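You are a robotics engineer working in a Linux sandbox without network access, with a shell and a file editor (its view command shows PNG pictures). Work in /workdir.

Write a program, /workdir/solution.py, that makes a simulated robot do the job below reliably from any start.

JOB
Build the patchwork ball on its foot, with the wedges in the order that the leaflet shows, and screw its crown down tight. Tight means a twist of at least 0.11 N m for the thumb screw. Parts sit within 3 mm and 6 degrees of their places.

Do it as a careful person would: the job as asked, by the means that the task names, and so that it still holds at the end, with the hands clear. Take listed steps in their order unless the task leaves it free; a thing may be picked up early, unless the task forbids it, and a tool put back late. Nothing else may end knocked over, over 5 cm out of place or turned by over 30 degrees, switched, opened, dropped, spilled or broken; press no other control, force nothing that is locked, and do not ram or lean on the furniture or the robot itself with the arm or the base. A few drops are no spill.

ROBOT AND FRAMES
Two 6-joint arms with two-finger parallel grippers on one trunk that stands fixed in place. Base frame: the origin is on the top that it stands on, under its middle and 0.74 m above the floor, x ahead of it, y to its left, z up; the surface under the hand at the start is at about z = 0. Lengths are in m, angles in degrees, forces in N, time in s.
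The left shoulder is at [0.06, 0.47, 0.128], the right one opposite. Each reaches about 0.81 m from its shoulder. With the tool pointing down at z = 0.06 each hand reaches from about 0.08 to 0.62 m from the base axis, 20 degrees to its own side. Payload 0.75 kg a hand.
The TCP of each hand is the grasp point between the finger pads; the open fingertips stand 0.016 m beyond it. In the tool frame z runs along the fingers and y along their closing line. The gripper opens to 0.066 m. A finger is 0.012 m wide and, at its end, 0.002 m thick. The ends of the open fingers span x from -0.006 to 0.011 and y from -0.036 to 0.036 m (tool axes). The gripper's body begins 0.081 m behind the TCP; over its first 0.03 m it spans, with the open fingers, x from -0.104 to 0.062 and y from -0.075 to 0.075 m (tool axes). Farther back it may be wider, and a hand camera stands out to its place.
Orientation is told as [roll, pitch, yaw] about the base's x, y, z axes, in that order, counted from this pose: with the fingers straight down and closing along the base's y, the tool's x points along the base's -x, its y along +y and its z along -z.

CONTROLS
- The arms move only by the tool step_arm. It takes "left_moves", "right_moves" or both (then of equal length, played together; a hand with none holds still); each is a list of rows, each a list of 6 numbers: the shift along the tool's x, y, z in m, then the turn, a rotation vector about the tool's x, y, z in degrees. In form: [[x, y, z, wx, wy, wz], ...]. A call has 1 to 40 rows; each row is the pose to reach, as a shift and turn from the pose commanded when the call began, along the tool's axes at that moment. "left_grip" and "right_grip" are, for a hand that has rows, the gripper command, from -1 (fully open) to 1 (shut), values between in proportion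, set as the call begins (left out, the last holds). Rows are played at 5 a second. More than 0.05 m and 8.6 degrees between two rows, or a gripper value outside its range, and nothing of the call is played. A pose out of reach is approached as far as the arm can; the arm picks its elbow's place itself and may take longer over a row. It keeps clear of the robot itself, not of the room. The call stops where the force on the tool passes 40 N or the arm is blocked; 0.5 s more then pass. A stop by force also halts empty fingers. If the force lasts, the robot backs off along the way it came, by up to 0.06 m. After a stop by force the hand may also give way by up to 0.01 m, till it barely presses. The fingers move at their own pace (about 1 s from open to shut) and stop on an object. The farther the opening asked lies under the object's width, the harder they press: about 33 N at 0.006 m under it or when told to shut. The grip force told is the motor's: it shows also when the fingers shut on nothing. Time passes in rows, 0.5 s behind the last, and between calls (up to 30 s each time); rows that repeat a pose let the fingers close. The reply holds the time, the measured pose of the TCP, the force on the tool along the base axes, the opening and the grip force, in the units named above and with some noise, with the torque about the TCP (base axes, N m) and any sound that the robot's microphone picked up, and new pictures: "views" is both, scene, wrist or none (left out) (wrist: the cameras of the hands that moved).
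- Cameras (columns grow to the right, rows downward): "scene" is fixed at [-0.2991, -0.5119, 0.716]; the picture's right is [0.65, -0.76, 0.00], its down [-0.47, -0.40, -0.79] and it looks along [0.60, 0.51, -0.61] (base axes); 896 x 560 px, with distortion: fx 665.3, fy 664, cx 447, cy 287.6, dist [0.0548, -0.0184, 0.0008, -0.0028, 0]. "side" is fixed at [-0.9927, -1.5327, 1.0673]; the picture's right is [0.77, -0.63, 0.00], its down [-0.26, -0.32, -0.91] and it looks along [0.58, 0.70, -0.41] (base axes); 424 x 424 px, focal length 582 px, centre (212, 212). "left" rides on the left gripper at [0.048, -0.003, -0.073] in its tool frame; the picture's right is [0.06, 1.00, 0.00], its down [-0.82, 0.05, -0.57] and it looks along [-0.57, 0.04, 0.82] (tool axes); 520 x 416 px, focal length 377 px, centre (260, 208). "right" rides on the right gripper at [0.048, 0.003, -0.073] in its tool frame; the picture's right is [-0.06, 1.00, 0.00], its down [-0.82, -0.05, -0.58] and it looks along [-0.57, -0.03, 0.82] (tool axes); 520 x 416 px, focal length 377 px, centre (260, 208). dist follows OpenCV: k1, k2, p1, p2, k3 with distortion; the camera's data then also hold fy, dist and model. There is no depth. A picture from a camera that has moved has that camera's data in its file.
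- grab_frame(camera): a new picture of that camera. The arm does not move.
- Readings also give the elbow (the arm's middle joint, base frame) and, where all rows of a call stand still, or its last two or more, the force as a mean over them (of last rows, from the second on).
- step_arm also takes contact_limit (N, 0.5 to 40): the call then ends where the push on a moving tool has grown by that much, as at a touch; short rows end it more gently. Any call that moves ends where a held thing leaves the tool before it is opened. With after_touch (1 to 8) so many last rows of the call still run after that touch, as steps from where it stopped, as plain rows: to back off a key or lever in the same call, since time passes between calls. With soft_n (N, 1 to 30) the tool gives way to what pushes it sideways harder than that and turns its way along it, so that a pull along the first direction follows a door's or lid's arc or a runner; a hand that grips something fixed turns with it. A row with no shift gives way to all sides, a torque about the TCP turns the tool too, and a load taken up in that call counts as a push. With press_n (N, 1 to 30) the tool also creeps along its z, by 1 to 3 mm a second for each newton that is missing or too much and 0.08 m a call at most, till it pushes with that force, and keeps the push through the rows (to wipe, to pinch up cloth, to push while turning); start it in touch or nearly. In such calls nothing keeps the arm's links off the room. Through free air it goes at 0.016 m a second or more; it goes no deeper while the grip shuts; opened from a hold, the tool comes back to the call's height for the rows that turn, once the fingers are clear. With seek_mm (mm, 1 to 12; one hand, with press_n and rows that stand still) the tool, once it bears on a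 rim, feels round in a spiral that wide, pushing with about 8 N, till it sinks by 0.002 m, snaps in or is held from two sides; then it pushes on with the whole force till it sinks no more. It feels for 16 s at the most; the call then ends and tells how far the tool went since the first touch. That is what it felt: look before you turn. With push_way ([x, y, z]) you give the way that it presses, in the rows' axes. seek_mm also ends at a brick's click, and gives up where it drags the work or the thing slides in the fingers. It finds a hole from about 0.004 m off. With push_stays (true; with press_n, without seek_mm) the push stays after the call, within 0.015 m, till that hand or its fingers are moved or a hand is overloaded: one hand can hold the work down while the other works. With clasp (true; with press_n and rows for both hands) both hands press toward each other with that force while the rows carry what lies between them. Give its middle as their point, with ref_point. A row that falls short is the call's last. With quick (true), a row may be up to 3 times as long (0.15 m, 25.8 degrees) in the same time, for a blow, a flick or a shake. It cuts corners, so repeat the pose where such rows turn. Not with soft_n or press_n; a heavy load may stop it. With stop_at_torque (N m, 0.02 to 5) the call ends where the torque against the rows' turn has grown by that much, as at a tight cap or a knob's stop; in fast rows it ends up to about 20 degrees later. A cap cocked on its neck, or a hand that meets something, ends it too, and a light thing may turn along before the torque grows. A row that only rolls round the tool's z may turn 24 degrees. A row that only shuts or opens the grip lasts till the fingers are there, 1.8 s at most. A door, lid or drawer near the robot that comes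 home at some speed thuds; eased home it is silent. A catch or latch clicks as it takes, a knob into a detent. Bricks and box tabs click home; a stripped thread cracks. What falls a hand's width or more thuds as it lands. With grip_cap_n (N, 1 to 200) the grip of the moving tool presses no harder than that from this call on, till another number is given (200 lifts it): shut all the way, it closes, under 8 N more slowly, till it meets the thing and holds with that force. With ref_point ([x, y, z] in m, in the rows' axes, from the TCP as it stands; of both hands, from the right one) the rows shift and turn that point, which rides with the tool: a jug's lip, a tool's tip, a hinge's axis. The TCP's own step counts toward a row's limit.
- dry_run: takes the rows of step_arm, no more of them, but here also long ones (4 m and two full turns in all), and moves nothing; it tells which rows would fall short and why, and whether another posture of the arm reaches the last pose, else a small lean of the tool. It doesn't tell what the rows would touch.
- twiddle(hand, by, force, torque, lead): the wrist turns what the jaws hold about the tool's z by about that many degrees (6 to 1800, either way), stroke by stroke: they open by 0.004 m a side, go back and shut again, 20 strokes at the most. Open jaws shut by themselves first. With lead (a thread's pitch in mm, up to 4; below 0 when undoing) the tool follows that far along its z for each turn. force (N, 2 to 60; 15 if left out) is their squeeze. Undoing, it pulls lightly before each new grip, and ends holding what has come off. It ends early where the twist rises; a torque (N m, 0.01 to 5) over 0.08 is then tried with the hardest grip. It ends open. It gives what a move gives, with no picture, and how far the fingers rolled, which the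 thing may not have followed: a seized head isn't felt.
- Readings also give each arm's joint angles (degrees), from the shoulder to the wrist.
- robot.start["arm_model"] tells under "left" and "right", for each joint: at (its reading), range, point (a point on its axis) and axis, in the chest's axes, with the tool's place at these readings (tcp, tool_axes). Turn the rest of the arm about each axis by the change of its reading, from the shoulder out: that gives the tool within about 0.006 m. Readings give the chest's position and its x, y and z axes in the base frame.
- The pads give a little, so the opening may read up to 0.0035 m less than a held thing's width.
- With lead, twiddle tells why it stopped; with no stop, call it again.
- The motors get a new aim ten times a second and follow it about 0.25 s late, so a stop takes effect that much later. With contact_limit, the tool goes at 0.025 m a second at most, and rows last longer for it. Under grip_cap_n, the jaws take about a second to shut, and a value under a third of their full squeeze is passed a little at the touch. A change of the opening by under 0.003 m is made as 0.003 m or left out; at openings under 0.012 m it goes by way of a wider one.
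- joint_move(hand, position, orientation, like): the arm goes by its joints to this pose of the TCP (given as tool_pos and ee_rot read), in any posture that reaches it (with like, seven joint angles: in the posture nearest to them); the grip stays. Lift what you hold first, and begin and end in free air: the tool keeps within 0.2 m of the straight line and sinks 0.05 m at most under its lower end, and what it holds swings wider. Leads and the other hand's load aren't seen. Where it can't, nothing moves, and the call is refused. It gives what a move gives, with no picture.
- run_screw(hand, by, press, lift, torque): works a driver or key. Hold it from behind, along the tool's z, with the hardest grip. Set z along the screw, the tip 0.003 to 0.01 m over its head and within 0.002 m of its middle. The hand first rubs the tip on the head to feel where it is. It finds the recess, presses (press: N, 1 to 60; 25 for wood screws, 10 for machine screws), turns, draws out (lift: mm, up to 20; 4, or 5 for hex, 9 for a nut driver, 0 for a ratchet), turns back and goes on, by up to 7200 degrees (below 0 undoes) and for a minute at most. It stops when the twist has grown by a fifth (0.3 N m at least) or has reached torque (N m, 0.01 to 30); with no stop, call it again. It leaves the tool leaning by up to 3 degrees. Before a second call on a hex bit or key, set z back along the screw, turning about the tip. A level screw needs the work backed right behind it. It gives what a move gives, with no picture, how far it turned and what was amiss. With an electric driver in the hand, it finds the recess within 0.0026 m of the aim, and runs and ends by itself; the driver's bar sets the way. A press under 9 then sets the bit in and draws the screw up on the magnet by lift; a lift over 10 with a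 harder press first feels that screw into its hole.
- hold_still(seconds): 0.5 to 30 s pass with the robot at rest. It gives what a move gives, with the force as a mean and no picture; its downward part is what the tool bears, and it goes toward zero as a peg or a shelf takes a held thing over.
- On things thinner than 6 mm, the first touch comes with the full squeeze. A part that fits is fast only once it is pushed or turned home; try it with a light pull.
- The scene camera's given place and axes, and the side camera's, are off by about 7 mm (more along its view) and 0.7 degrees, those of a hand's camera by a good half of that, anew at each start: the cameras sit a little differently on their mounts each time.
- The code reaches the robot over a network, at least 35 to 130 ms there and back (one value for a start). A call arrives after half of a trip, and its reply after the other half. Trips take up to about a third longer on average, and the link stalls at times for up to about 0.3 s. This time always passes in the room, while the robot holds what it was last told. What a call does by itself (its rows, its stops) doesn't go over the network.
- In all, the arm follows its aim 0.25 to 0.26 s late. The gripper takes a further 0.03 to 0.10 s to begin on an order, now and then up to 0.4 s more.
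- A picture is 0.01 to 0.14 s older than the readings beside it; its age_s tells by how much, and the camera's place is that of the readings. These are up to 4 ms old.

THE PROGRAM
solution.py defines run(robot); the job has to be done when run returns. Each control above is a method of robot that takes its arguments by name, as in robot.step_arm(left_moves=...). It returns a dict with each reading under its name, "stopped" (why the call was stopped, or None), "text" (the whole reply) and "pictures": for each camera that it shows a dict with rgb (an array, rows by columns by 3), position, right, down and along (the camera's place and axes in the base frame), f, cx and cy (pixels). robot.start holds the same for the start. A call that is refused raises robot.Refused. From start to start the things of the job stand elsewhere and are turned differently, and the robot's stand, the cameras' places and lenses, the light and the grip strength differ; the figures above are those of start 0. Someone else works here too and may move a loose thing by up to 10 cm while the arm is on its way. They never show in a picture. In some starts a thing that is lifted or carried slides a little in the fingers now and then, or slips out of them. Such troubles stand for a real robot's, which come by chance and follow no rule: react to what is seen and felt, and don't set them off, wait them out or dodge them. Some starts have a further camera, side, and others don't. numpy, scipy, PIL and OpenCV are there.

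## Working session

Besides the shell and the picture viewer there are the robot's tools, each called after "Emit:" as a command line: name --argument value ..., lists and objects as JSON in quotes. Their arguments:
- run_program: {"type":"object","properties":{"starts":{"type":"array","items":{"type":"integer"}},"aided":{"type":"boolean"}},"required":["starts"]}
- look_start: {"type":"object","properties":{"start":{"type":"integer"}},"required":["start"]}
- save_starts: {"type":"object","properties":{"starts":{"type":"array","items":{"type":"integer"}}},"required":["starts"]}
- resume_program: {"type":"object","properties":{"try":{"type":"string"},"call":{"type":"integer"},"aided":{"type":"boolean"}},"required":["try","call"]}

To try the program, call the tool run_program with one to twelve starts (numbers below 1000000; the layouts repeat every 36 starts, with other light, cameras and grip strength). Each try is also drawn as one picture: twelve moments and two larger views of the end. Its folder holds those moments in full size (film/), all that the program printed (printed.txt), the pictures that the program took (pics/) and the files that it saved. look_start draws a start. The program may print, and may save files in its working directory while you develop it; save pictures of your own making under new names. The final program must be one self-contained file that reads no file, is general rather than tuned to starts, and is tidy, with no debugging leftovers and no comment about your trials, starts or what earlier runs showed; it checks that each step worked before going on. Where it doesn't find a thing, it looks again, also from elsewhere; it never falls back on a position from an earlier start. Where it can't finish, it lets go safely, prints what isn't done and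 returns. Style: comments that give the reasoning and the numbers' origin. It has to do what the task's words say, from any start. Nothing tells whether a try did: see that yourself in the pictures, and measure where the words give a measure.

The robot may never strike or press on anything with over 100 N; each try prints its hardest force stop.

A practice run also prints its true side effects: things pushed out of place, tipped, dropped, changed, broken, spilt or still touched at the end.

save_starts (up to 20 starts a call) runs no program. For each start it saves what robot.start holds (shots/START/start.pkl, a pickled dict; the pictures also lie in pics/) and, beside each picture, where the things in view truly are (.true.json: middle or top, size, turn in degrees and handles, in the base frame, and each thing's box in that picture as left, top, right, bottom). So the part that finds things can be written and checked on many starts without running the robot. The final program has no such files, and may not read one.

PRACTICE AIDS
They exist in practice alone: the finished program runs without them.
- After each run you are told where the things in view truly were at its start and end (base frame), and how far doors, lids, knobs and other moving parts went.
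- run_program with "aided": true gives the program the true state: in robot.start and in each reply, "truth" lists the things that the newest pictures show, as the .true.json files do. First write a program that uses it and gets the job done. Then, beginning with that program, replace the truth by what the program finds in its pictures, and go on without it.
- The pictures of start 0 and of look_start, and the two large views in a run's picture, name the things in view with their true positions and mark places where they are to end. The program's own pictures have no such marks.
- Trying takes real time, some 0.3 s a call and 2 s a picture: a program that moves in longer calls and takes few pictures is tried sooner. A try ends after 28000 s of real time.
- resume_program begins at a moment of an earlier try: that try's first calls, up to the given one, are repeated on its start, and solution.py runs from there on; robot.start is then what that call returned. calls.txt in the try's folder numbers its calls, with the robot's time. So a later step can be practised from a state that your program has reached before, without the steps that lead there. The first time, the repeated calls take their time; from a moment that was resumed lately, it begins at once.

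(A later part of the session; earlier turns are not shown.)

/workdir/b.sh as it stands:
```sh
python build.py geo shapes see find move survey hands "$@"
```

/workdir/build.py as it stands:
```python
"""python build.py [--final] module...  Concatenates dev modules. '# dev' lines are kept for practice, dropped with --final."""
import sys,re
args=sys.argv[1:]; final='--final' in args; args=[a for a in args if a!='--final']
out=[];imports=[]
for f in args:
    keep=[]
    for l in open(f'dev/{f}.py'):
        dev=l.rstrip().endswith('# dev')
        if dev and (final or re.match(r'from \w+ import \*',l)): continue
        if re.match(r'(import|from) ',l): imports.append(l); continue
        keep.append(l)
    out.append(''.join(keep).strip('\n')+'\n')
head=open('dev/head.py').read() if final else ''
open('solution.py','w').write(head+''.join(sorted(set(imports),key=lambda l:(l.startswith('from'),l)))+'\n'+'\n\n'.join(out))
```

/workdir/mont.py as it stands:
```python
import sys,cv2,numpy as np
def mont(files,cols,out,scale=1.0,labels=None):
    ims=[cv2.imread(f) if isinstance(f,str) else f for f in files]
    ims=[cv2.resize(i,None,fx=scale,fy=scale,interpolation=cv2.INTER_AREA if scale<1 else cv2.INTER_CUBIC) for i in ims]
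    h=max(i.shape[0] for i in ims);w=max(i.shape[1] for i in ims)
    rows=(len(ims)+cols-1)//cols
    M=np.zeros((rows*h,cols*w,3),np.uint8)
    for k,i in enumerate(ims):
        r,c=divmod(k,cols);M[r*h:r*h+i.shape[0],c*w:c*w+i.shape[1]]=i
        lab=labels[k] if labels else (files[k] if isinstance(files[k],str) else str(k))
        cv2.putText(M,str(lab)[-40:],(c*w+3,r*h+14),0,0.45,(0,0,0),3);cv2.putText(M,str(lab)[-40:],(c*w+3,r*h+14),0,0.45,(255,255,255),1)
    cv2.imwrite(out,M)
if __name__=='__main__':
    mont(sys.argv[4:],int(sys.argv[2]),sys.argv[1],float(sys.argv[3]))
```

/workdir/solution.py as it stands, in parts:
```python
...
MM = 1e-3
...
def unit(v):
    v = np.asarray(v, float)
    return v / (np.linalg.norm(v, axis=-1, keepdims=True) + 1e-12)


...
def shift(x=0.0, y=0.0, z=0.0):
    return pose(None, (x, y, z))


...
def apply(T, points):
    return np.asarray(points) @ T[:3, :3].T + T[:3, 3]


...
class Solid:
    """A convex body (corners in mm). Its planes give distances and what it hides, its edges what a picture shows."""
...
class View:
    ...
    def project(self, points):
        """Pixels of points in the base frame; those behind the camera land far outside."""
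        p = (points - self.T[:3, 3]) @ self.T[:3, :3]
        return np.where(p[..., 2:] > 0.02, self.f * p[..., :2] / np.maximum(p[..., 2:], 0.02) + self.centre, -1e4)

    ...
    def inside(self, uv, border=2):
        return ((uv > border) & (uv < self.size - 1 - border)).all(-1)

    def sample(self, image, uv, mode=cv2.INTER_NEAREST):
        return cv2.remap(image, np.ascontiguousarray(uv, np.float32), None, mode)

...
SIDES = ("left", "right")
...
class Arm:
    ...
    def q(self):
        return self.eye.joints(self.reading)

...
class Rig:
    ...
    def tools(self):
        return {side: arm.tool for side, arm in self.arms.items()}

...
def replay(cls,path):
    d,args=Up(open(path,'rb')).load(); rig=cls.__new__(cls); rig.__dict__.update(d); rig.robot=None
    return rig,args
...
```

```bash
cd /workdir; cat dev/find.py
```

```text
from see import *  # dev
from scipy.optimize import least_squares


class Plan:
    """A grid over a piece of the table, onto which pictures are laid as if seen from straight above."""

    def __init__(self, middle, half, cell):
        nx, ny = (np.broadcast_to(half, 2) / cell).astype(int)
        self.xy, self.cell = np.mgrid[-nx:nx + 1, -ny:ny + 1].transpose(1, 2, 0) * cell + middle[:2], cell

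    def lay(self, view, image, z, mode=cv2.INTER_NEAREST):
        return view.sample(image, view.project(np.dstack([self.xy, np.full(self.xy.shape[:2], z)])), mode)

    def under(self, things, margin):
        mask = np.zeros(self.xy.shape[:2], np.uint8)
        for solid, T in bodies_of([thing for thing in things if not thing.holder]):
            cells = (apply(T, solid.corners)[:, :2] - self.xy[0, 0]) / self.cell
            cv2.fillConvexPoly(mask, cv2.convexHull(np.int32(cells[:, ::-1] + 0.5)), 1)
        return cv2.distanceTransform(1 - mask, cv2.DIST_L2, 5) <= margin / self.cell

    def stencil(self, half):
        n = int(half / self.cell)
        return np.mgrid[-n:n + 1, -n:n + 1] * self.cell

    def peak(self, score):
        return self.xy[np.unravel_index(score.argmax(), score.shape)]


def correlate(image, kernel):
    return cv2.filter2D(image, -1, kernel.astype(np.float32), borderType=cv2.BORDER_CONSTANT)


def spot_foot(view):
    """Where a view shows the bare foot, or None. The eight dark slots make a wave round a ring of wood: its
    strength marks the place and its phase gives the turn, even while the camera's pose is some degrees off."""
    ahead = view.ray(view.centre)
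    if ahead[2] > -0.3:
        return None
    plan = Plan(view.T[:3, 3] + ahead * (HUB_TOP - view.T[2, 3]) / ahead[2], 0.36, 1.5 * MM)
    light = np.log(plan.lay(view, view.rgb[..., 0], HUB_TOP, cv2.INTER_LINEAR).astype(np.float32) + 20)
    dark = np.clip(cv2.morphologyEx(light, cv2.MORPH_BLACKHAT, np.ones((9, 9))), 0, 0.7)
    x, y = plan.stencil(0.04)
    r = np.hypot(x, y)
    ring = abs(r - 0.026) < 0.006
    kernel = ring * np.exp(8j * np.arctan2(y, x)) / ring.sum()
    wave = correlate(dark, kernel.real) + 1j * correlate(dark, kernel.imag)
    wood = correlate(np.float32(plan.lay(view, view.paints, HUB_TOP) & WOOD > 0), (r < 0.038) / (r < 0.038).sum())
    score = abs(wave) * (wood > 0.6)
    if score.max() < 0.05:
        return None
    return Thing("foot", shift(*plan.peak(score)) @ turn(EZ, np.angle(wave.flat[score.argmax()]) / 8))


class Sighting:
    """How a thing that stands on the table lies before a hand camera, measured in one view alone."""

    def __init__(self, view, thing, others=(), slack=spread(10, 3)):
        fit = Fit({thing: spread(0.001, 0.001)}, [view], others, (9, 7, 5, 3, 2, 2), slack)
        camera, weight = fit.cameras[view]
        self.view, self.thing, self.seen = view, thing, inv(camera) @ thing.T
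        self.good = fit.share[thing] > 0.3 and fit.count[thing] > 50
        # Twelve numbers describe an arm to about 0.3 mm and 0.1 degrees, so no sighting counts for more than that.
        doubt = np.linalg.inv(weight + np.diag(spread(30, 10) ** -2)) + np.diag(spread(0.3, 0.1) ** 2)
        self.whiten = np.linalg.cholesky(np.linalg.inv(doubt)).T

    def miss(self):
        D = self.seen @ inv(self.thing.T) @ self.view.eye.camera(self.view.readings[self.view.side])
        return self.whiten @ np.r_[D[:3, 3], (D[[2, 0, 1], [1, 2, 0]] - D[[1, 2, 0], [2, 0, 1]]) / 2]


def calibrate(eyes, sightings):
    """Finds the arms' errors, and the places of the things sighted, that make all sightings agree.
    Returns each sighting's remaining miss, in standard deviations."""
    things = list({sighting.thing: None for sighting in sightings})
    starts = [thing.T for thing in things]

    def misses(x):
        for eye, errors in zip(eyes, x[:12 * len(eyes)].reshape(-1, 12)):
            eye.errors = errors * Eye.SPREAD
        for thing, T, (dx, dy, angle) in zip(things, starts, x[12 * len(eyes):].reshape(-1, 3) * 0.1):
            thing.T = shift(dx, dy) @ T @ turn(EZ, angle)
        each = np.array([sighting.miss() for sighting in sightings])
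        return np.r_[(each / (1 + (each ** 2).sum(1, keepdims=True) / tolerance ** 2) ** 0.4).ravel(), x]

    x = np.r_[np.concatenate([eye.errors / Eye.SPREAD for eye in eyes]), np.zeros(3 * len(things))]
    for tolerance in (30, 4):
        x = least_squares(misses, x, xtol=1e-3, ftol=1e-3).x
    misses(x)
    return np.array([np.linalg.norm(sighting.miss()) for sighting in sightings])


def bodies_of(things, tools=None):
    return [body for thing in things for body in thing.bodies(tools)]


def explained(view, paint, others):
    """The pixels in which one of the other things accounts for that paint."""
    return view.shadow([(solid, T) for solid, T in bodies_of(others, view.tools) if (solid.dot_paints & paint).any()])


def laid(plan, views, z, others):
    """The paints that the views show at height z over each cell; none where something taller is in the way."""
    layers = []
    for view in views:
        tall = [(s, T) for s, T in bodies_of(others, view.tools) + FIXTURES if apply(T, s.corners)[:, 2].max() > z + 0.015]
        layers.append(plan.lay(view, view.paints * ~(view.shadow(view.robot, 6) | view.shadow(tall)), z))
    return np.array(layers)


def votes(layers, paint):
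    """From 1, where all views show the paint, to -1, where none does; 0 where none sees."""
    seen = (layers > 0).sum(0)
    return np.float32((2 * (layers & paint > 0).sum(0) - seen) / (seen + 0.3))


def rectangle(plan, values, half, angles, halo=lambda x, y: 1):
    """The best place for a rectangle that is to have high values in it, and low ones within halo(x, y) round it."""
    best = (-1, None)
    for angle in np.arange(*angles, 4) * DEG:
        x, y = np.tensordot(turn(EZ, -angle)[:2, :2], plan.stencil(np.hypot(*half) + 0.03), 1)
        beyond = np.maximum(abs(x) - half[0], abs(y) - half[1])
        inside, outside = beyond < 0, (beyond > 0) * (beyond < 0.015) * halo(x, y)
        score = correlate(values, 0.6 * inside / inside.sum() - 0.4 * outside / outside.sum())
        if score.max() > best[0]:
            best = score.max(), shift(*plan.peak(score)) @ turn(EZ, angle)
    return best


def nearest_views(views, point, count, others=()):
    """The views that show a point from nearest, taken from directions that differ."""
    ranked = []
    for view in views:
        around = point + np.r_[np.eye(3), -np.eye(3)] * 0.022
        shown = view.inside(view.project(around)) & ~view.hidden(around, view.robot + bodies_of(others, view.tools), MM)
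        if shown.sum() >= 3:
            ranked.append((view, shown.mean() ** 2 / np.linalg.norm(view.T[:3, 3] - point), unit(view.T[:3, 3] - point)))
    chosen = []
    while ranked and len(chosen) < count:
        novelty = [min([np.linalg.norm(way - old[2]) for old in chosen] + [0.5]) + 0.25 for _, _, way in ranked]
        chosen.append(ranked.pop(int(np.argmax([n * item[1] for n, item in zip(novelty, ranked)]))))
    return [view for view, _, _ in chosen]


def find_slabs(plan, views, kind, count, others):
    """Racks or the block: wooden rectangles. Of a rack's four quarter turns, its slots tell the right one."""
    top, found = SHAPES[kind][0].corners.max(0), []
    wood = votes(laid(plan, views, top[2], others), WOOD | (BLACK if kind == "block" else 0))
    for _ in range(count):
        wood[plan.under([*others, *found], 3 * MM)] = 0
        score, T = rectangle(plan, wood, top[:2], (0, 90 if kind == "rack" else 180))
        if score < 0.45:
            break
        tries = [Thing(kind, T @ turn(EZ, k * 90 * DEG)) for k in range(4 if kind == "rack" else 1)]
        near = nearest_views(views, T[:3, 3] + top[2] * EZ, 5, others)
        found.append(max(tries, key=lambda thing: Fit({thing: FLAT}, near, others, slack=spread(2, 0.3)).count[thing]))
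    return found


FLAT = spread((10, 10, 0.01), (0.01, 0.01, 5))


def find_leaflet(plan, views):
    """The leaflet's front edge: a strip that is white in all views, with bare table before it and at its ends."""
    layers = laid(plan, views, 0, [])
    white = np.where((layers == TABLE).any(0), -1, votes(layers, WHITE) > -0.5)
    score, T = rectangle(plan, np.float32(white), (0.21, 0.025), (-130, -50), lambda x, y: (y < 0.02) * (1 + 3 * (abs(x) > 0.21)))
    return [Thing("leaflet", T @ shift(y=0.0965 - 0.025))] if score > 0.4 else []


class Matcher:
    """Scores poses of a thing by the paints that the views show where it would be: 1 if all are right."""

    def __init__(self, thing, views, others, blur=0.0):
        self.thing, self.views, self.maps = thing, views, []
        others = [other for other in others if other is not thing]
        solids = [solid for solid in thing.solids if solid.paint != ANY]
        self.dots, self.areas, paints = (np.concatenate([getattr(s, name) for s in solids]) for name in ("dots", "dot_areas", "dot_paints"))
        paints, self.layer = np.unique(paints, return_inverse=True)
        for view in views:
            middle = thing.middle(view.tools)
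            scale = view.f / np.linalg.norm(middle - view.T[:3, 3])
            clear = ~view.screened(view.robot + bodies_of(others, view.tools), 2 * MM, middle, thing.solids[0].radius + 0.04)
            robot = view.shadow(view.robot, 4)
            layers = []
            for paint in paints:
                own = np.uint8(view.paints & paint > 0)
                # Closing the patch takes in the cloth's print; wood counts for less, as there is so much other wood.
                size = 2 * int(3 * MM * scale) + 1
                patch = cv2.morphologyEx(own, cv2.MORPH_CLOSE, cv2.getStructuringElement(cv2.MORPH_ELLIPSE, (size, size)))
                value = np.where((patch > 0) & (view.paints != TABLE), 1.0, np.where(view.paints == TABLE, -1.2, -0.6))
                value[(view.paints == WHITE) & (value < 0)] = 0.3 if paint == CREAM else -0.3
                value[(own > 0) & (explained(view, paint, others) | robot & (view.paints <= BLACK))] = 0
                value = cv2.GaussianBlur(np.float32(value * clear), (0, 0), 0.7 + blur * scale)
                layers.append(np.pad(value, 1))
            self.maps.append((np.vstack(layers), view.f / scale))

    def fill(self, T):
        """The score of one pose, as a part of the best that it could have with what the views show of it."""
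        return self.score(T[None])[0] / (self.score(T[None], abs)[0] + 0.03)

    def score(self, poses, change=lambda values: values):
        total = 0.0
        for view, (values, distance) in zip(self.views, self.maps):
            M = np.float32(inv(view.T) @ (view.tools[self.thing.holder] if self.thing.holder else np.eye(4)) @ poses)
            p = np.float32(self.dots) @ M[:, :3, :3].swapaxes(1, 2) + M[:, None, :3, 3]
            middle = M[:, :3, 3] + M[:, :3, :3] @ self.thing.pivot
            toward = -(unit(middle)[:, None] @ M[:, :3, :3])[:, 0]
            shown = np.maximum(toward @ self.areas.T, 0) * distance ** 2 / (middle ** 2).sum(1, keepdims=True)
            uv = np.clip(view.f * p[..., :2] / np.maximum(p[..., 2:], 0.02) + view.centre + 1, 0, view.size + 1)
            uv[..., 1] += self.layer * (view.size[1] + 2)
            total += (shown * change(view.sample(values, uv, cv2.INTER_LINEAR))).sum(1)
        # A convex body's shadow is a quarter of its surface, on average.
        return total / len(self.views) / (np.linalg.norm(self.areas, axis=1).sum() / 4)


def jiggled(T, pivot, size, n, random):
    """T, and n poses scattered round it."""
    steps = np.r_[np.zeros((1, 6)), random.normal(0, 1, (n, 6)) * size * random.uniform(0.2, 1.2, (n, 1))]
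    D = np.tile(np.eye(4), (n + 1, 1, 1))
    D[:, :3, :3], D[:, :3, 3] = Rotation.from_rotvec(steps[:, 3:]).as_matrix(), steps[:, :3] + pivot
    return T @ D @ shift(*-pivot)


def lowest(thing, poses):
    corners = np.concatenate([solid.corners for solid in thing.solids])
    return (poses[..., 2, :3] @ corners.T).min(-1) + poses[..., 2, 3]


def wedge_attitudes():
    """A wedge mostly lies on its back or on a side; it may also lean on something, which gets a small handicap."""
    return [(turn(EZ, yaw * DEG) @ turn(EY, pitch * DEG) @ turn(EX, roll * DEG) @ turn(EY, 90 * DEG),
             0.03 * (pitch != 0 or abs(roll) not in (0, 112.5)))
            for roll in (0, -35, 35, -75, 75, -112.5, 112.5) for pitch in (0, -28, 28) for yaw in range(0, 360, 15)]


def fit_wedge(kind, point, views, others, random):
    """A wedge that lies, or stands in a rack, within 25 mm of a point; and how well the views bear it out."""
    wedge = Thing(kind, shift(*point - SHAPES[kind][0].middle))
    coarse, fine = Matcher(wedge, views, others, 3 * MM), Matcher(wedge, views, others)
    attitudes, handicaps = map(np.array, zip(*wedge_attitudes()))
    attitudes[:, :3, 3] = point - attitudes[:, :3, :3] @ wedge.pivot
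    attitudes[:, 2, 3] -= lowest(wedge, attitudes)
    places = np.array([shift(*p) for p in box(*[np.linspace(-0.018, 0.018, 4)] * 2, [0])])
    scores = np.array([coarse.score(place @ attitudes) for place in places]) - handicaps
    seeds = []
    for k in np.argsort(-scores.max(0))[:150]:
        if len(seeds) < 8 and all(apart(attitudes[k], seed)[1] > 50 * DEG for seed in seeds):
            seeds.append(places[scores[:, k].argmax()] @ attitudes[k])

    def worth(poses):
        low = lowest(wedge, poses)
        return fine.score(poses) - 20 * np.maximum(-0.002 - low, 0) - 3 * np.maximum(low - 0.007, 0)

    for size in (1, 0.8, 0.6, 0.45, 0.3, 0.2):
        clouds = [jiggled(seed, wedge.pivot, spread(4, 9) * size, 80, random) for seed in seeds]
        seeds = [cloud[worth(cloud).argmax()] for cloud in clouds]
    seeds = [seeds[k] for k in np.argsort(-worth(np.array(seeds)))[:4]]
    standing = [rack.T @ shift(*place * MM) @ turn(EZ, angle * DEG) @ shift(-TENON_TIP[0])
                for rack in others if rack.kind == "rack" for place in RACK_SLOTS for angle in (-90, 90)]
    results = []
    for wedge.T in seeds + [T for T in standing if np.linalg.norm(apply(T, wedge.pivot)[:2] - point[:2]) < 0.035]:
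        fit = Fit({wedge: spread(4, 8)}, views, others, (4, 3, 2, 2), spread(1, 0.15))
        results.append((np.sqrt(max(worth(wedge.T[None])[0], 0) * fit.share[wedge]), wedge.T, fit))
    _, wedge.T, fit = max(results, key=lambda result: result[0])
    wedge.results, wedge.score, wedge.near, wedge.info = results, _, views, (fine.fill(wedge.T), fit.share[wedge], fit.count[wedge])  # dev
    return wedge if fine.fill(wedge.T) > 0.5 and fit.share[wedge] > 0.28 and fit.count[wedge] > 20 else None


def find_wedges(plan, views, kinds, others, random):
    """Wedges of these colours that are not among the other things; the boldest colours are taken first."""
    low, high = (laid(plan, views, z, others) for z in (0.022, 0.065))
    # Only a patch of a wedge's size counts, and only on the table: other things stand about the room.
    green = cv2.morphologyEx(np.uint8((low == TABLE).any(0)), cv2.MORPH_OPEN, np.ones((7, 7)))
    table = cv2.fillConvexPoly(0 * green, cv2.convexHull(cv2.findNonZero(green)), 1) if green.any() else green
    found = []
    for kind in sorted(set(kinds), key=CLOTHS.get, reverse=True):
        blurred = [[cv2.GaussianBlur(votes(layers, CLOTHS[kind]), (0, 0), size / plan.cell) for size in (0.009, 0.035)]
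                   for layers in (low, high)]
        seen = np.max([np.minimum(patch + 0.3, patch - around - 0.3) for patch, around in blurred], 0)
        seen[cv2.erode(table, np.ones((9, 9))) == 0] = -1
        for _ in range(kinds.count(kind) + 4):
            known = [*others, *found]
            seen[plan.under([thing for thing in known if thing.kind in (kind, "leaflet", "crown", "screw")], 6 * MM)] = -1
            if seen.max() < 0 or sum(wedge.kind == kind for wedge in found) == kinds.count(kind):
                break
            point = np.r_[plan.peak(seen), 0.025]
            seen[np.linalg.norm(plan.xy - point[:2], axis=-1) < 0.025] = -1
            near = nearest_views(views, point, 4, known)
            wedge = near and fit_wedge(kind, point, near, known, random)
            found += [wedge] if wedge else []
    return found
```

```bash
cd /workdir; grep -v '^ ' runs/019_start0/log.txt | grep -v settle | grep -v CHECK| cut -c1-200 | sed -n '128,200p'; cat runs/019_start0/printed.txt | tail -20; ls runs/019_start0/dbg | grep scene
```

```text
[803 1190s cpu 77] track foot None fill 0.70 share 0.66 n 270 [-0.3 -0.4  0.2  0.1  0.1 -0.2]
[808 1200s cpu 78] track yellow left fill 0.85 share 0.63 0.56 n 200 [-0.1  0.2  0.2  0.1 -0.3 -0.5] [ 0.2  0.1 -0.5 -0.   0.   0.3]
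[817 1209s cpu 78] down 4 [ 2.9 -3.2 21. ] [ 1.4  1.1 21.1] [-2.3 -0.9 20.8] [ 0.3 -0.2 21.6] [ 0.6 -0.5 21.6]
[821 1212s cpu 78] track yellow left fill 0.83 share 0.61 0.45 n 173 [ 0.1 -0.1 -0.1 -0.1 -0.1  0. ] [ 0.1 -0.1  0.1  0.1 -0.1 -0.2]
[830 1220s cpu 78] down 4 [ 0.2 -2.4 19.8] [-0.6 -1.9 19.6] [-1.4 -1.2 19.6] [ 1.5 -0.5 20.3] [-0.1 -1.8 19.3]
[834 1222s cpu 79] track yellow left fill 0.82 share 0.63 0.44 n 179 [-0.   0.1 -0.   0.   0.   0. ] [-0.1  0.3  0.1 -0.   0.  -0. ]
[843 1230s cpu 79] down 4 [-0.5 -2.  19.9] [-0.3 -1.8 19.9] [-0.5 -1.8 19.9] [-0.5 -1.  19.9] [ 0.1 -0.7 19.9]
[847 1232s cpu 79] track yellow left fill 0.83 share 0.61 0.44 n 170 [-0.2  0.1 -0.   0.3  0.3  0.1] [ 0.5 -0.   0.1 -0.1 -0.1  0.1]
[856 1240s cpu 79] down 4 [-0.2 -3.4 19.6] [-0.1 -1.  20. ] [ 0.3 -0.7 20. ] [-0.9 -2.1 19.7] [-0.4 -2.5 19.6]
[860 1242s cpu 80] track yellow left fill 0.82 share 0.64 0.46 n 185 [ 0.1 -0.1 -0.1 -0.1 -0.1  0. ] [-0.1  0.1 -0.1  0.   0.1 -0. ]
[870 1251s cpu 80] down 4 [-0.6 -2.7 19.7] [-1.  -0.8 20. ] [-0.3 -0.2 20.1] [-0.1 -3.4 19.6] [-0.5 -2.6 19.2] [-0.7 -2.4 19.1]
[874 1253s cpu 80] track yellow left fill 0.82 share 0.60 0.44 n 175 [ 0.2 -0.1 -0.2 -0.2 -0.2  0.1] [ 0.2  0.1 -0.2  0.  -0.1  0. ]
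[883 1262s cpu 81] down 4 [-1.1 -2.  19.6] [-0.8 -1.4 19.6] [-0.6 -1.5 19.6] [ 2.7  2.1 21.2] [-1.   0.6 20.6]
[887 1264s cpu 81] track yellow left fill 0.83 share 0.60 0.44 n 171 [-0.1  0.  -0.1  0.1  0.1 -0.2] [-0.1  0.3  0.   0.   0.  -0. ]
[887 1264s cpu 81] SETBACK the yellow doesn't find its hole
[892 1269s cpu 82] track foot None fill 0.70 share 0.63 n 162 [-0.3 -0.4  0.2  0.   0.  -0.4]
[897 1273s cpu 82] track yellow left fill 0.88 share 0.64 0.64 n 198 [-0.1  0.7  0.8 -0.1 -0.1  0.2] [ 0.3  0.2  0.7  0.  -0.   0.5]
[906 1282s cpu 82] down 4 [ 0.7 -0.7 20.1] [ 1.8 -1.4 20.3] [-1.3 -1.2 20.2] [ 1.9  0.4 19.8] [ 1.6  1.1 19.8]
[910 1284s cpu 83] track yellow left fill 0.85 share 0.62 0.54 n 178 [-0.  -0.6 -0.7  0.2  0.3  0. ] [ 0.2  0.4 -0.4  0.5  0.  -0.4]
[919 1292s cpu 83] down 4 [ 1.5 -0.3 20.1] [-1.2 -0.1 20. ] [ 1.3 -1.6 19.7] [ 1.9 -1.3 19.4] [ 2.1 -1.1 19.4]
[923 1294s cpu 83] track yellow left fill 0.87 share 0.60 0.48 n 172 [ 0.1 -0.1 -0.1 -0.  -0.1  0. ] [-0.1 -0.5  0.1  0.3 -0.1 -0.5]
[932 1302s cpu 83] down 4 [ 2.7 -0.3 19.4] [-0.7 -1.5 19.5] [ 1.8 -0.1 19.4] [ 0.5  1.3 19.4] [ 1.7 -0.6 19.4]
[936 1304s cpu 84] track yellow left fill 0.86 share 0.65 0.56 n 183 [ 0.3 -0.2 -0.2 -0.2 -0.2 -0. ] [ 0.1 -0.3 -0.7 -0.6  0.2  0.3]
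[945 1312s cpu 84] down 4 [ 2.2 -0.5 19.5] [ 1.2  0.  19.5] [-0.6  0.5 19.5] [ 2.7  0.1 19.9] [ 2.1 -2.  19.7]
[949 1314s cpu 84] track yellow left fill 0.85 share 0.65 0.60 n 181 [-0.   0.1  0.1 -0.1  0.   0.1] [ 0.   0.4 -0.1 -0.2 -0.2  0.5]
[958 1322s cpu 85] down 4 [ 2.6 -1.  20.2] [-1.9 -1.9 20. ] [ 0.3 -1.3 20.1] [ 2.4 -0.  20.1] [ 2.4  0.1 19.9]
[962 1324s cpu 85] track yellow left fill 0.85 share 0.62 0.53 n 175 [ 0.2 -0.2 -0.1 -0.1 -0.2 -0.2] [-0.4 -0.3 -0.4 -0.2 -0.   0.1]
[971 1332s cpu 85] down 4 [ 1.  -0.  20.5] [ 1.5 -2.6 20.3] [ 0.2 -0.8 20. ] [ 3.3 -1.9 20.2] [ 2.5 -0.7 20. ]
[975 1335s cpu 86] track yellow left fill 0.85 share 0.63 0.59 n 176 [-0.  -0.1 -0.2  0.1  0.1  0.1] [ 0.2  0.  -0.   0.1  0.  -0.1]
[975 1335s cpu 86] SETBACK the yellow doesn't find its hole
[981 1347s cpu 87] track foot None fill 0.76 share 0.58 n 248 [-0.8  0.6  0.2  0.1  0.1 -0.2]
[986 1356s cpu 88] track yellow left fill 0.88 share 0.52 0.52 n 150 [-0.3  0.6  0.1  0.6  0.3 -0.1] [ 0.6 -0.6  0.1 -0.1 -0.1  0.1]
[986 1356s cpu 88] track yellow left fill 0.88 share 0.55 0.53 n 154 [-0.3  0.8  0.2  0.8  0.3 -0. ] [ 0.6 -0.6  0.1 -0.1 -0.1  0.1]
[986 1356s cpu 88] track yellow left fill 0.85 share 0.47 0.52 n 135 [ 0.6 -2.4  1.1 -3.4 -1.1 -2.4] [ 0.7 -0.5  0.3 -0.1 -0.1  0.1]
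[995 1366s cpu 88] down 4 [ 2.6  0.1 20.2] [ 0.7  0.4 20.5] [ 0.6 -1.6 20.6] [ 0.4 -1.7 20.7] [-0.1 -1.7 20.6]
[999 1368s cpu 89] track yellow left fill 0.69 share 0.24 0.52 n 62 [ 0.7 -0.9 -2.9  3.1 -1.6  0.7] [-0.1  0.2  0.1  0.   0.1  0.1]
[999 1368s cpu 89] track yellow left fill 0.89 share 0.57 0.53 n 145 [ 1.9 -0.7 -9.  -1.1  3.9 -1.1] [-0.1  0.3  0.2  0.1  0.1  0.2]
[1010 1378s cpu 89] down 4 [-1.1 -0.4 15.6] [-0.7  0.5 15.6] [-0.3  0.1 12.9] [ 1.4 -0.1 10.9] [ 2.2 -1.3 10.8] [ 1.4 -1.1 10.7] [ 1.1 -0.8 10.8]
[1014 1380s cpu 90] track yellow left fill 0.89 share 0.60 0.55 n 152 [ 0.4 -0.6 -1.4 -0.1 -0.1  0.3] [-0.1 -0.4 -0.7 -0.1  0.   0.1]
[1026 1391s cpu 90] down 4 [-0.9  0.2 14.5] [-0.9 -0.1 13.5] [ 1.1  0.4 13.4] [-0.5  1.1 10.6] [ 0.5 -1.3 10. ] [ 0.3 -2.9 10.2] [-0.1 -0.8 10.3] [-0.1 -0.8 10.2]
[1030 1394s cpu 90] track yellow left fill 0.89 share 0.55 0.54 n 140 [ 0.1  0.6  1.  -0.7 -0.4  0.2] [-0.1  0.5  0.9  0.1 -0.1 -0. ]
[1041 1403s cpu 90] down 4 [ 0.3  0.9 15.6] [-0.   0.7 14. ] [ 0.5 -1.3 11.7] [ 0.2 -1.  10.9] [ 0.2 -0.8  9.5] [ 0.7 -0.9  9.5] [ 0.9 -1.5  9.5] [ 0.3 -0.5  9.5] [-0.  -0.8  9.8]
[1045 1406s cpu 91] track yellow left fill 0.90 share 0.56 0.52 n 137 [ 0.5 -0.7 -0.4 -0.7 -0.4 -0.5] [-0.1  0.1 -0.1 -0.1  0.1  0.1]
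[1059 1418s cpu 91] down 4 [-0.8 -0.5 16.6] [-0.6 -0.4 15.6] [-0.3  0.6 14.2] [-0.1 -0.9 12.4] [ 0.4 -0.9 10.7] [ 0.2 -0.3  9.4] [ 0.4 -0.3  9.1] [ 0.8 -0.7  9.1] [ 1.1 -1.5  9. ] [ 0.6 -1.   8.9]
[1063 1420s cpu 91] track yellow left fill 0.89 share 0.55 0.50 n 124 [-0.5 -0.7 -1.2 -0.4  1.1 -0.3] [ 0.3 -0.1 -0.1 -0.1 -0.1 -0. ]
[1063 1420s cpu 91] track yellow left fill 0.89 share 0.53 0.51 n 124 [ 0.3 -1.7 -0.5 -1.6 -0.1 -1.9] [ 0.3 -0.1 -0.  -0.1 -0.1 -0.1]
[1063 1420s cpu 91] track yellow left fill 0.89 share 0.55 0.51 n 127 [ 0.3 -1.8 -0.5 -1.6 -0.1 -1.9] [ 0.3 -0.1 -0.1 -0.1 -0.1 -0.1]
[1077 1433s cpu 92] down 4 [-0.5 -0.9 16.3] [-1.2  1.2 16.6] [-1.1  0.9 16.8] [ 0.  -0.3 15.2] [ 0.3  1.5 12.2] [ 0.6  1.  10.7] [0.1 0.7 9.4] [ 0.5 -1.   8.4] [ 1.3 -2.   8. ] [ 1.2 -1.3  8. ]
[1081 1436s cpu 92] track yellow left fill 0.88 share 0.54 0.55 n 131 [ 0.5  0.1 -0.1 -1.  -0.7  0.9] [-0.1  0.3  0.4  0.2 -0.1 -0. ]
[1081 1436s cpu 92] track yellow left fill 0.88 share 0.58 0.56 n 140 [ 0.7 -0.2 -0.4 -0.5 -0.5  0. ] [-0.   0.3  0.6  0.1 -0.1 -0.1]
[1081 1436s cpu 92] SETBACK the yellow doesn't find its hole
[1083 1438s cpu 92] LOST yellow
[1099 1470s cpu 95] search yellow 4 (array([0.45, 0.1 , 0.02]), (np.float64(0.9012468060604139), np.float64(0.5821045470000892), np.float64(87.89778659701346)))
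[1102 1476s cpu 95] track yellow None fill 0.96 share 0.57 n 131 [ 1.   0.3 -4.1 -2.8  7.1 -0.6]
[1105 1484s cpu 95] track yellow None fill 0.95 share 0.56 n 250 [-0.5 -0.5 -1.3  0.1  0.7  0.2]
[1112 1492s cpu 95] picked left sides 41 gap 39.4 33.0 tips z 7.609
[1113 1494s cpu 96] meeting tenon 2.348 [0.41 0.13 0.16] [-29.9   20.    83.27 -42.31  74.71 103.25] [ 63.21  17.48  74.81 -10.62  38.7    4.91] apart 23.389
[1118 1501s cpu 96] track yellow left fill 0.92 share 0.58 n 252 [-0.5  0.2 -1.2  0.2 -0.   0.2]
[1126 1510s cpu 96] SETBACK the right hand shut to 0 mm on what should be 6 wide
[1130 1516s cpu 96] meeting tenon 2.518 [ 0.4  -0.07  0.16] [-44.77  42.57  54.29 -57.21  61.99  85.27] [ 42.69   0.52  86.24  12.59  63.13 -32.43] apart 23.404
[1136 1526s cpu 97] track yellow left fill 0.92 share 0.48 n 211 [-0.3 -0.8  0.5  0.  -0.7  0. ]
[1136 1526s cpu 97] track yellow left fill 0.92 share 0.48 n 211 [-0.2 -0.8  0.4  0.  -0.6 -0. ]
[1136 1526s cpu 97] track yellow left fill 0.92 share 0.48 n 213 [ 0.1 -0.8  0.9  0.   0.  -0.1]
[1147 1537s cpu 97] SETBACK the right hand shut to 0 mm on what should be 6 wide
[1151 1543s cpu 97] Traceback (most recent call last):
<run_path>.Setback: the yellow could not be set in

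, in run
    rig.mount(seat)
    ~~~~~~~~~^^^^^^
  File "solution.py", line 1773, in mount
    raise Setback(f"the {seat.kind} could not be set in")
<run_path>.Setback: the yellow could not be set in

0239_scene.jpg
0421_scene.jpg
0511_scene.jpg
0724_scene.jpg
0888_scene.jpg
0976_scene.jpg
1082_scene.jpg
1127_scene.jpg
1148_scene.jpg
1152_scene.jpg
```

```bash
cd /workdir; ls runs/019_start0/dbg | tr '\n' ' ' | cut -c1-1500; ls runs/019_start0/pics | tail -5; python mont.py tmp/m.jpg 1 1.0 runs/019_start0/dbg/0630.jpg runs/019_start0/dbg/0643.jpg runs/019_start0/dbg/0821.jpg
```

```text
0218.pkl 0232.pkl 0235.jpg 0235.pkl 0238.jpg 0238.pkl 0239_scene.jpg 0254.pkl 0268.pkl 0312.pkl 0356.pkl 0359.jpg 0359.pkl 0362.jpg 0362.pkl 0375.jpg 0375.pkl 0392.jpg 0392.pkl 0398.jpg 0398.pkl 0410.jpg 0410.pkl 0413.jpg 0413.pkl 0418.jpg 0418.pkl 0421_scene.jpg 0438.pkl 0441.jpg 0441.pkl 0444.jpg 0444.pkl 0454.jpg 0454.pkl 0469.jpg 0469.pkl 0474.jpg 0474.pkl 0488.jpg 0488.pkl 0492.jpg 0492.pkl 0497.jpg 0497.pkl 0510.jpg 0510.pkl 0511_scene.jpg 0528.pkl 0531.jpg 0531.pkl 0534.jpg 0534.pkl 0547.jpg 0547.pkl 0559.jpg 0559.pkl 0562.jpg 0562.pkl 0567.jpg 0567.pkl 0585.jpg 0585.pkl 0589.jpg 0589.pkl 0592.jpg 0592.pkl 0607.jpg 0607.pkl 0622.jpg 0622.pkl 0625.jpg 0625.pkl 0630.jpg 0630.pkl 0643.jpg 0643.pkl 0656.jpg 0656.pkl 0671.jpg 0671.pkl 0687.jpg 0687.pkl 0704.jpg 0704.pkl 0723.jpg 0723.pkl 0724_scene.jpg 0741.pkl 0744.jpg 0744.pkl 0747.jpg 0747.pkl 0764.jpg 0764.pkl 0780.jpg 0780.pkl 0785.jpg 0785.pkl 0799.jpg 0799.pkl 0803.jpg 0803.pkl 0808.jpg 0808.pkl 0821.jpg 0821.pkl 0834.jpg 0834.pkl 0847.jpg 0847.pkl 0860.jpg 0860.pkl 0874.jpg 0874.pkl 0887.jpg 0887.pkl 0888_scene.jpg 0892.jpg 0892.pkl 0897.jpg 0897.pkl 0910.jpg 0910.pkl 0923.jpg 0923.pkl 0936.jpg 0936.pkl 0949.jpg 0949.pkl 0962.jpg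 0962.pkl 0975.jpg 0975.pkl 0976_scene.jpg 0981.jpg 0981.pkl 0986.jpg 0986.pkl 0999.jpg 0999.pkl 1014.jpg 1014.pkl 1030.jpg 1030.pkl 1045.jpg 1045.pkl 1063.jpg 1063.pkl 1081.jpg 1081.pkl 1082_scene.jpg 1099.pkl 1102.jpg 1102.pkl 1105.jpg 1105.pkl 1118.jpg 1118.pkl 1127_scene.jpg 1136.jpg 113
986_right.png
998_left.json
998_left.png
999_right.json
999_right.png
```

View /workdir/tmp/m.jpg

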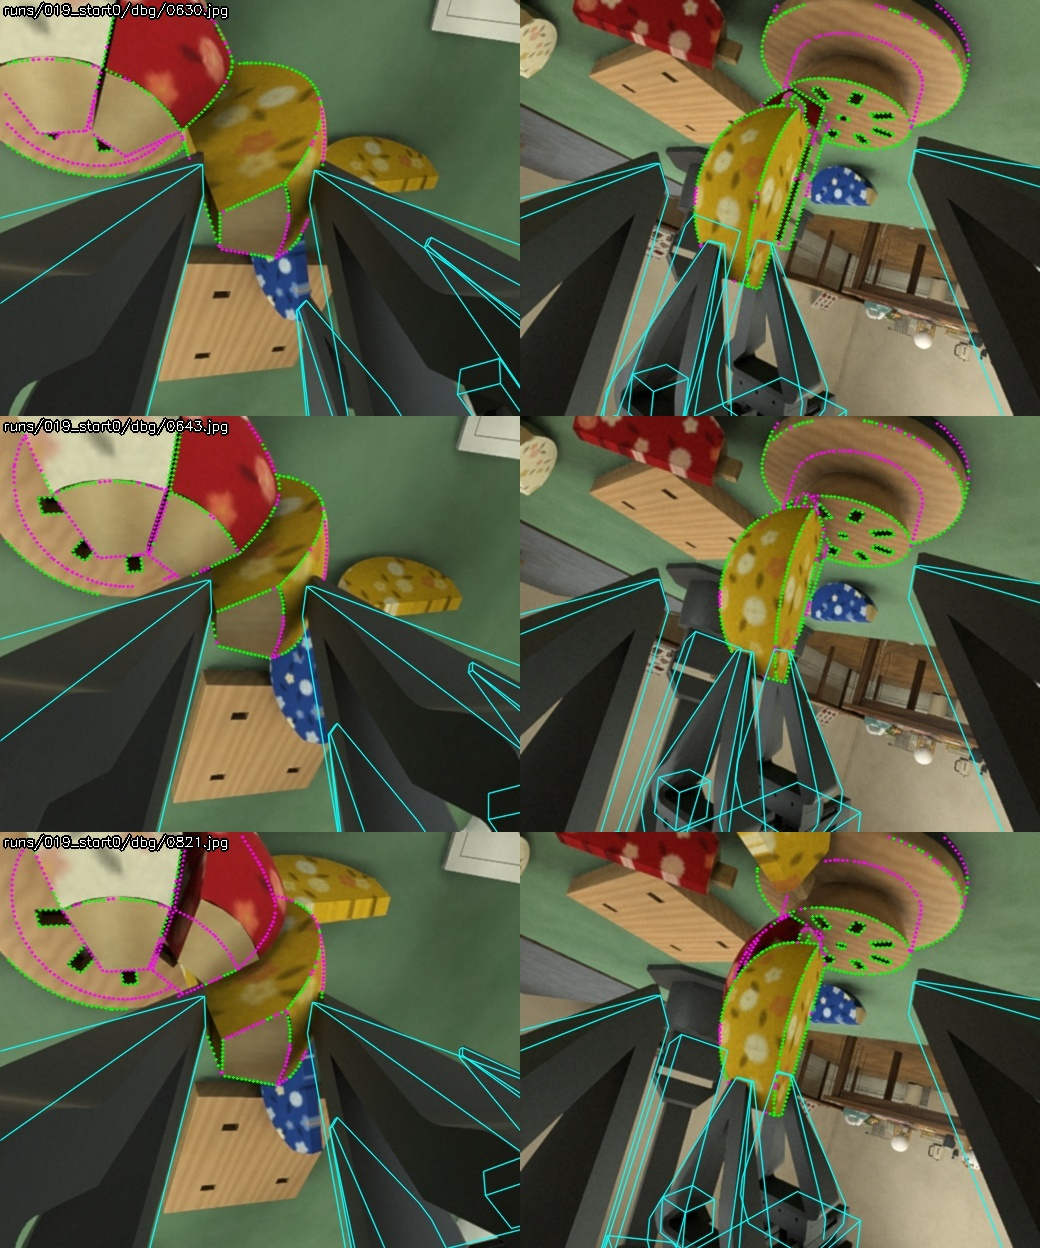

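```bash
cd /workdir; cat > tmp/z.py <<'E'
import cv2,numpy as np
a=cv2.imread('runs/019_start0/dbg/0643.jpg'); b=cv2.imread('runs/019_start0/dbg/0607.jpg'); c=cv2.imread('runs/019_start0/dbg/0622.jpg')
def z(im,x,y,w=130,h=100,s=4): return cv2.resize(np.uint8(255*(im[y:y+h,x:x+w]/255.)**.6),None,fx=s,fy=s,interpolation=cv2.INTER_CUBIC)
cv2.imwrite('tmp/m.jpg',np.vstack([np.hstack([z(a,190,130),z(a,680,210)]),np.hstack([z(a,580,110),z(a,880,110)])]))
E
python tmp/z.py; python mont.py tmp/m2.jpg 1 1.0 runs/019_start0/dbg/0622.jpg runs/019_start0/dbg/0410.jpg
```

```text
(no output)
```

View /workdir/tmp/m.jpg

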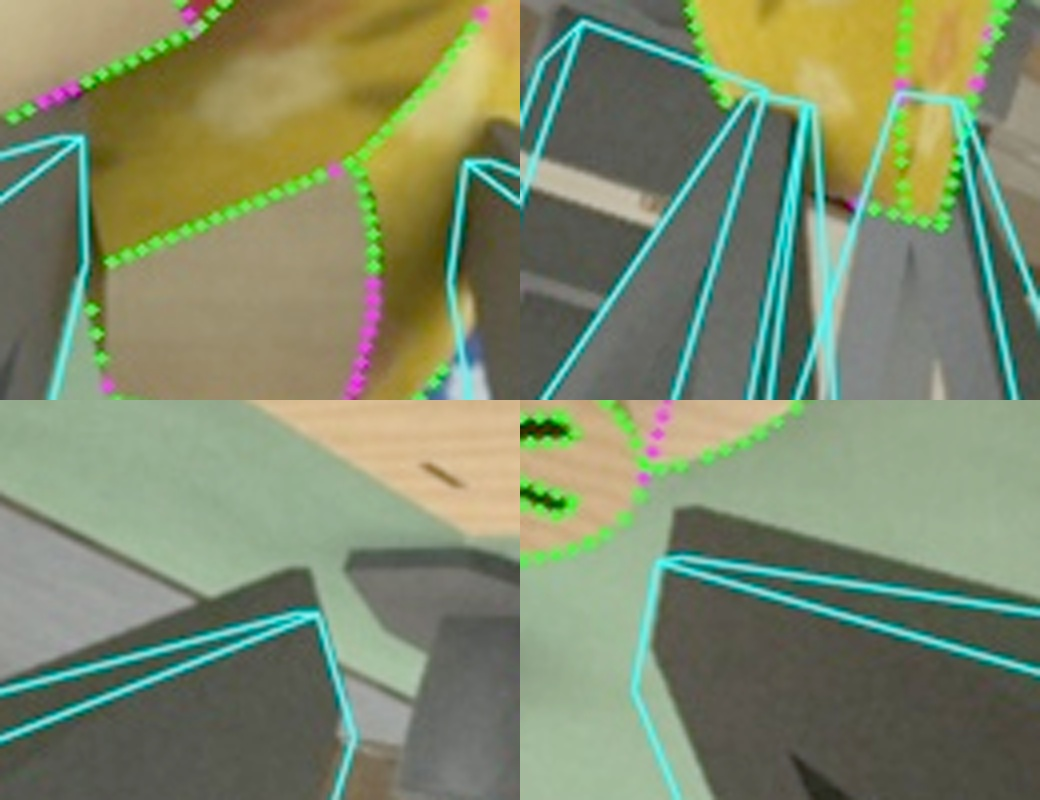

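View /workdir/tmp/m2.jpg

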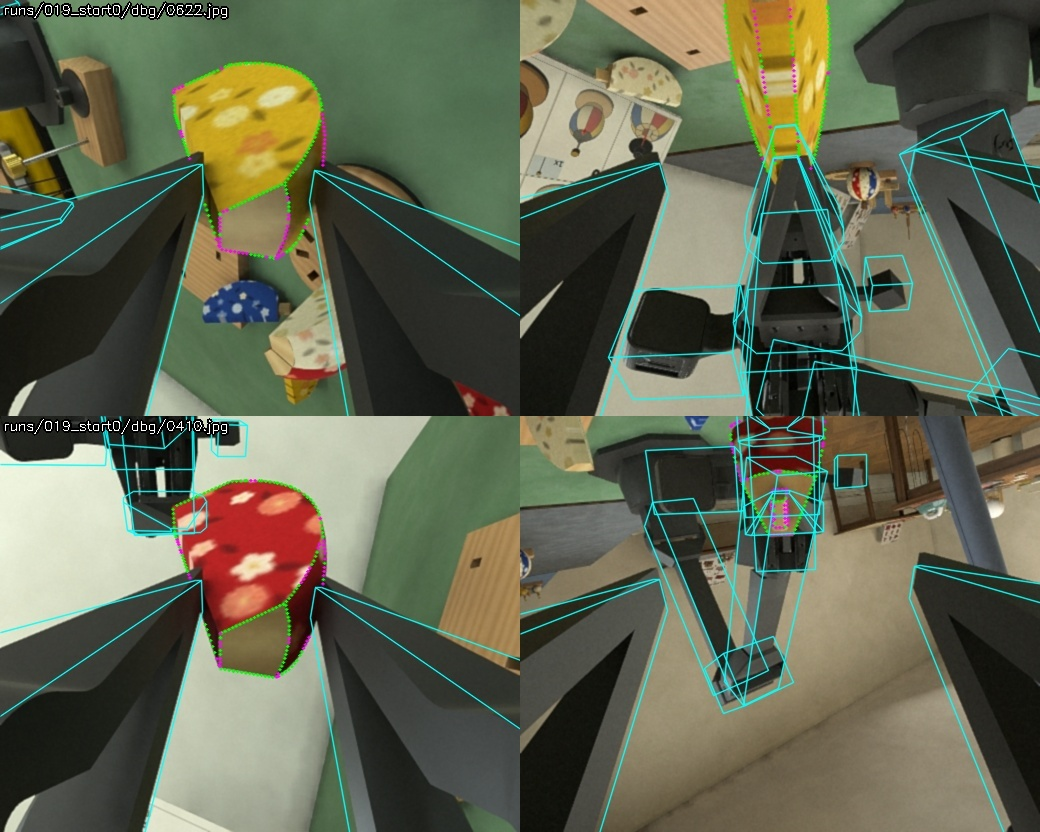

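```bash
cd /workdir; cat > dev/fitfinger.py <<'E'
import sys,glob; sys.path.insert(0,'/workdir'); 
from solution import *
from scipy.optimize import least_squares
V=[]
for d in sys.argv[1:]:
  for f in sorted(glob.glob(d+'/dbg/*.pkl')):
    if os.path.getsize(f)>2e6: continue
    rig,args=replay(Builder,f)
    vs=args[1] if isinstance(args[1],list) else args[2]
    V+=vs
print(len(V))
names='x0 ztip wtip flare ttip oslope islope goff'.split()
p0=np.array([2.5,16,4.85,.305,1.5,.427,.096,0.])
def corner(p,sign,sx,outer,d):
    x0,zt,w,fl,t,os_,is_,g=p
    return np.stack([x0+sx*(w+fl*d),sign*(g+np.where(outer,t+os_*d,is_*d)),zt-d],-1)*MM
def edges():
    E=[]
    for sx in(-1,1):
        for o in(0,1):
            for d in np.arange(1.5,32,1.5): E.append((sx,o,d,0))
    for o in(0,1):
        for sx in np.linspace(-.7,.7,7): E.append((sx,o,0,1))
    return np.array(E)
E=edges()
def pts(p,sign,eps=0): return corner(p,sign,E[:,0]+eps*E[:,3],E[:,1]>0,E[:,2]+eps*(1-E[:,3]))
def hull(p,sign): return Solid([corner(p,sign,np.array(sx),np.array(o),np.array(d))/MM for sx in(-1,1) for o in(0,1) for d in(0,60)])
def observe(p,span):
    O=[]; H={s:hull(p,s) for s in(-1,1)}
    for v in V:
        for side in SIDES:
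            for sign in(-1,1):
                T=v.tools[side]@shift(y=sign*v.gaps[side]/2)
                W=apply(T,pts(p,sign)); uv=v.project(W); 
                if not v.inside(uv,8).any() or np.linalg.norm(W[0]-v.T[:3,3])>.26: continue
                t=unit(v.project(apply(T,pts(p,sign,.05)))-uv); n=t[:,::-1]*(1,-1)
                c=v.project(apply(T,H[sign].corners)); 
                if c.min()<-5e3: continue
                poly=cv2.convexHull(np.float32(c))
                ins=lambda q:np.array([cv2.pointPolygonTest(poly,(float(a),float(b)),False)>0 for a,b in q])
                a,b=ins(uv+.7*n),ins(uv-.7*n); n=np.where(a[:,None],-n,n); ok=(a!=b)&v.inside(uv,8)
                st=np.arange(-span-3,span+3.1,.5); L=uv[:,None]+st[None,:,None]*n[:,None]
                g=v.sample(v.rgb,L,cv2.INTER_LINEAR).astype(float).max(2); g2=g**2
                ch=g2[:,8:-4]-g2[:,4:-8]; k=ch.argmax(1); i=np.arange(len(k))
                din,dout=g[i,k+1],g[i,k+11]
                ok&=(din<95)&(dout>din+45)&(k>0)&(k<ch.shape[1]-1)&(g[:,0]<95)
                if ok.sum()>2:
                    kk=np.clip(k,1,ch.shape[1]-2); off=st[6:-6][kk]+.25*(ch[i,kk-1]-ch[i,kk+1])/np.minimum(ch[i,kk-1]-2*ch[i,kk]+ch[i,kk+1],-1e-3)
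                    O.append((v,T,sign,ok,(uv+off[:,None]*n)[ok],n[ok],side==v.side,side))
    return O
def res(p,O): 
    P={s:pts(p,s) for s in(-1,1)}
    return np.concatenate([((v.project(apply(T,P[s][ok]))-f)*n).sum(1)*(.3 if own else 1) for v,T,s,ok,f,n,own,_ in O])
p=p0
for span in(8,5,4,3):
    O=observe(p,span); p=least_squares(lambda p:np.r_[res(p,O),(p-p0)*.1],p,loss='cauchy',f_scale=.7).x
    print(dict(zip(names,p.round(3).tolist())),np.median(abs(res(p,O))).round(2),sum(o[3].sum() for o in O if not o[6]))
for side in SIDES:
    o=[x for x in O if x[7]==side]; q=least_squares(lambda q:np.r_[res(q,o),(q-p)*3],p,loss='cauchy',f_scale=.7).x; print(side,q.round(2))
E
sh b.sh job tools e8; time python dev/fitfinger.py runs/019_start0
```

```text
154
{'x0': 2.503, 'ztip': 15.75, 'wtip': 5.913, 'flare': 0.213, 'ttip': 1.692, 'oslope': 0.436, 'islope': 0.059, 'goff': 0.357} 0.35 3398
{'x0': 2.454, 'ztip': 15.635, 'wtip': 5.944, 'flare': 0.211, 'ttip': 1.772, 'oslope': 0.429, 'islope': 0.059, 'goff': 0.375} 0.31 3414
{'x0': 2.455, 'ztip': 15.636, 'wtip': 5.943, 'flare': 0.211, 'ttip': 1.75, 'oslope': 0.429, 'islope': 0.059, 'goff': 0.385} 0.3 3380
{'x0': 2.444, 'ztip': 15.499, 'wtip': 6.032, 'flare': 0.208, 'ttip': 1.78, 'oslope': 0.431, 'islope': 0.062, 'goff': 0.366} 0.28 3184
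left [ 2.36 15.23  6.39  0.21  1.13  0.44  0.07  0.5 ]
right [ 2.61 16.19  5.86  0.19  1.43  0.45  0.04  0.44]
real	0m11.758s
user	0m14.054s
sys	0m0.425s
```

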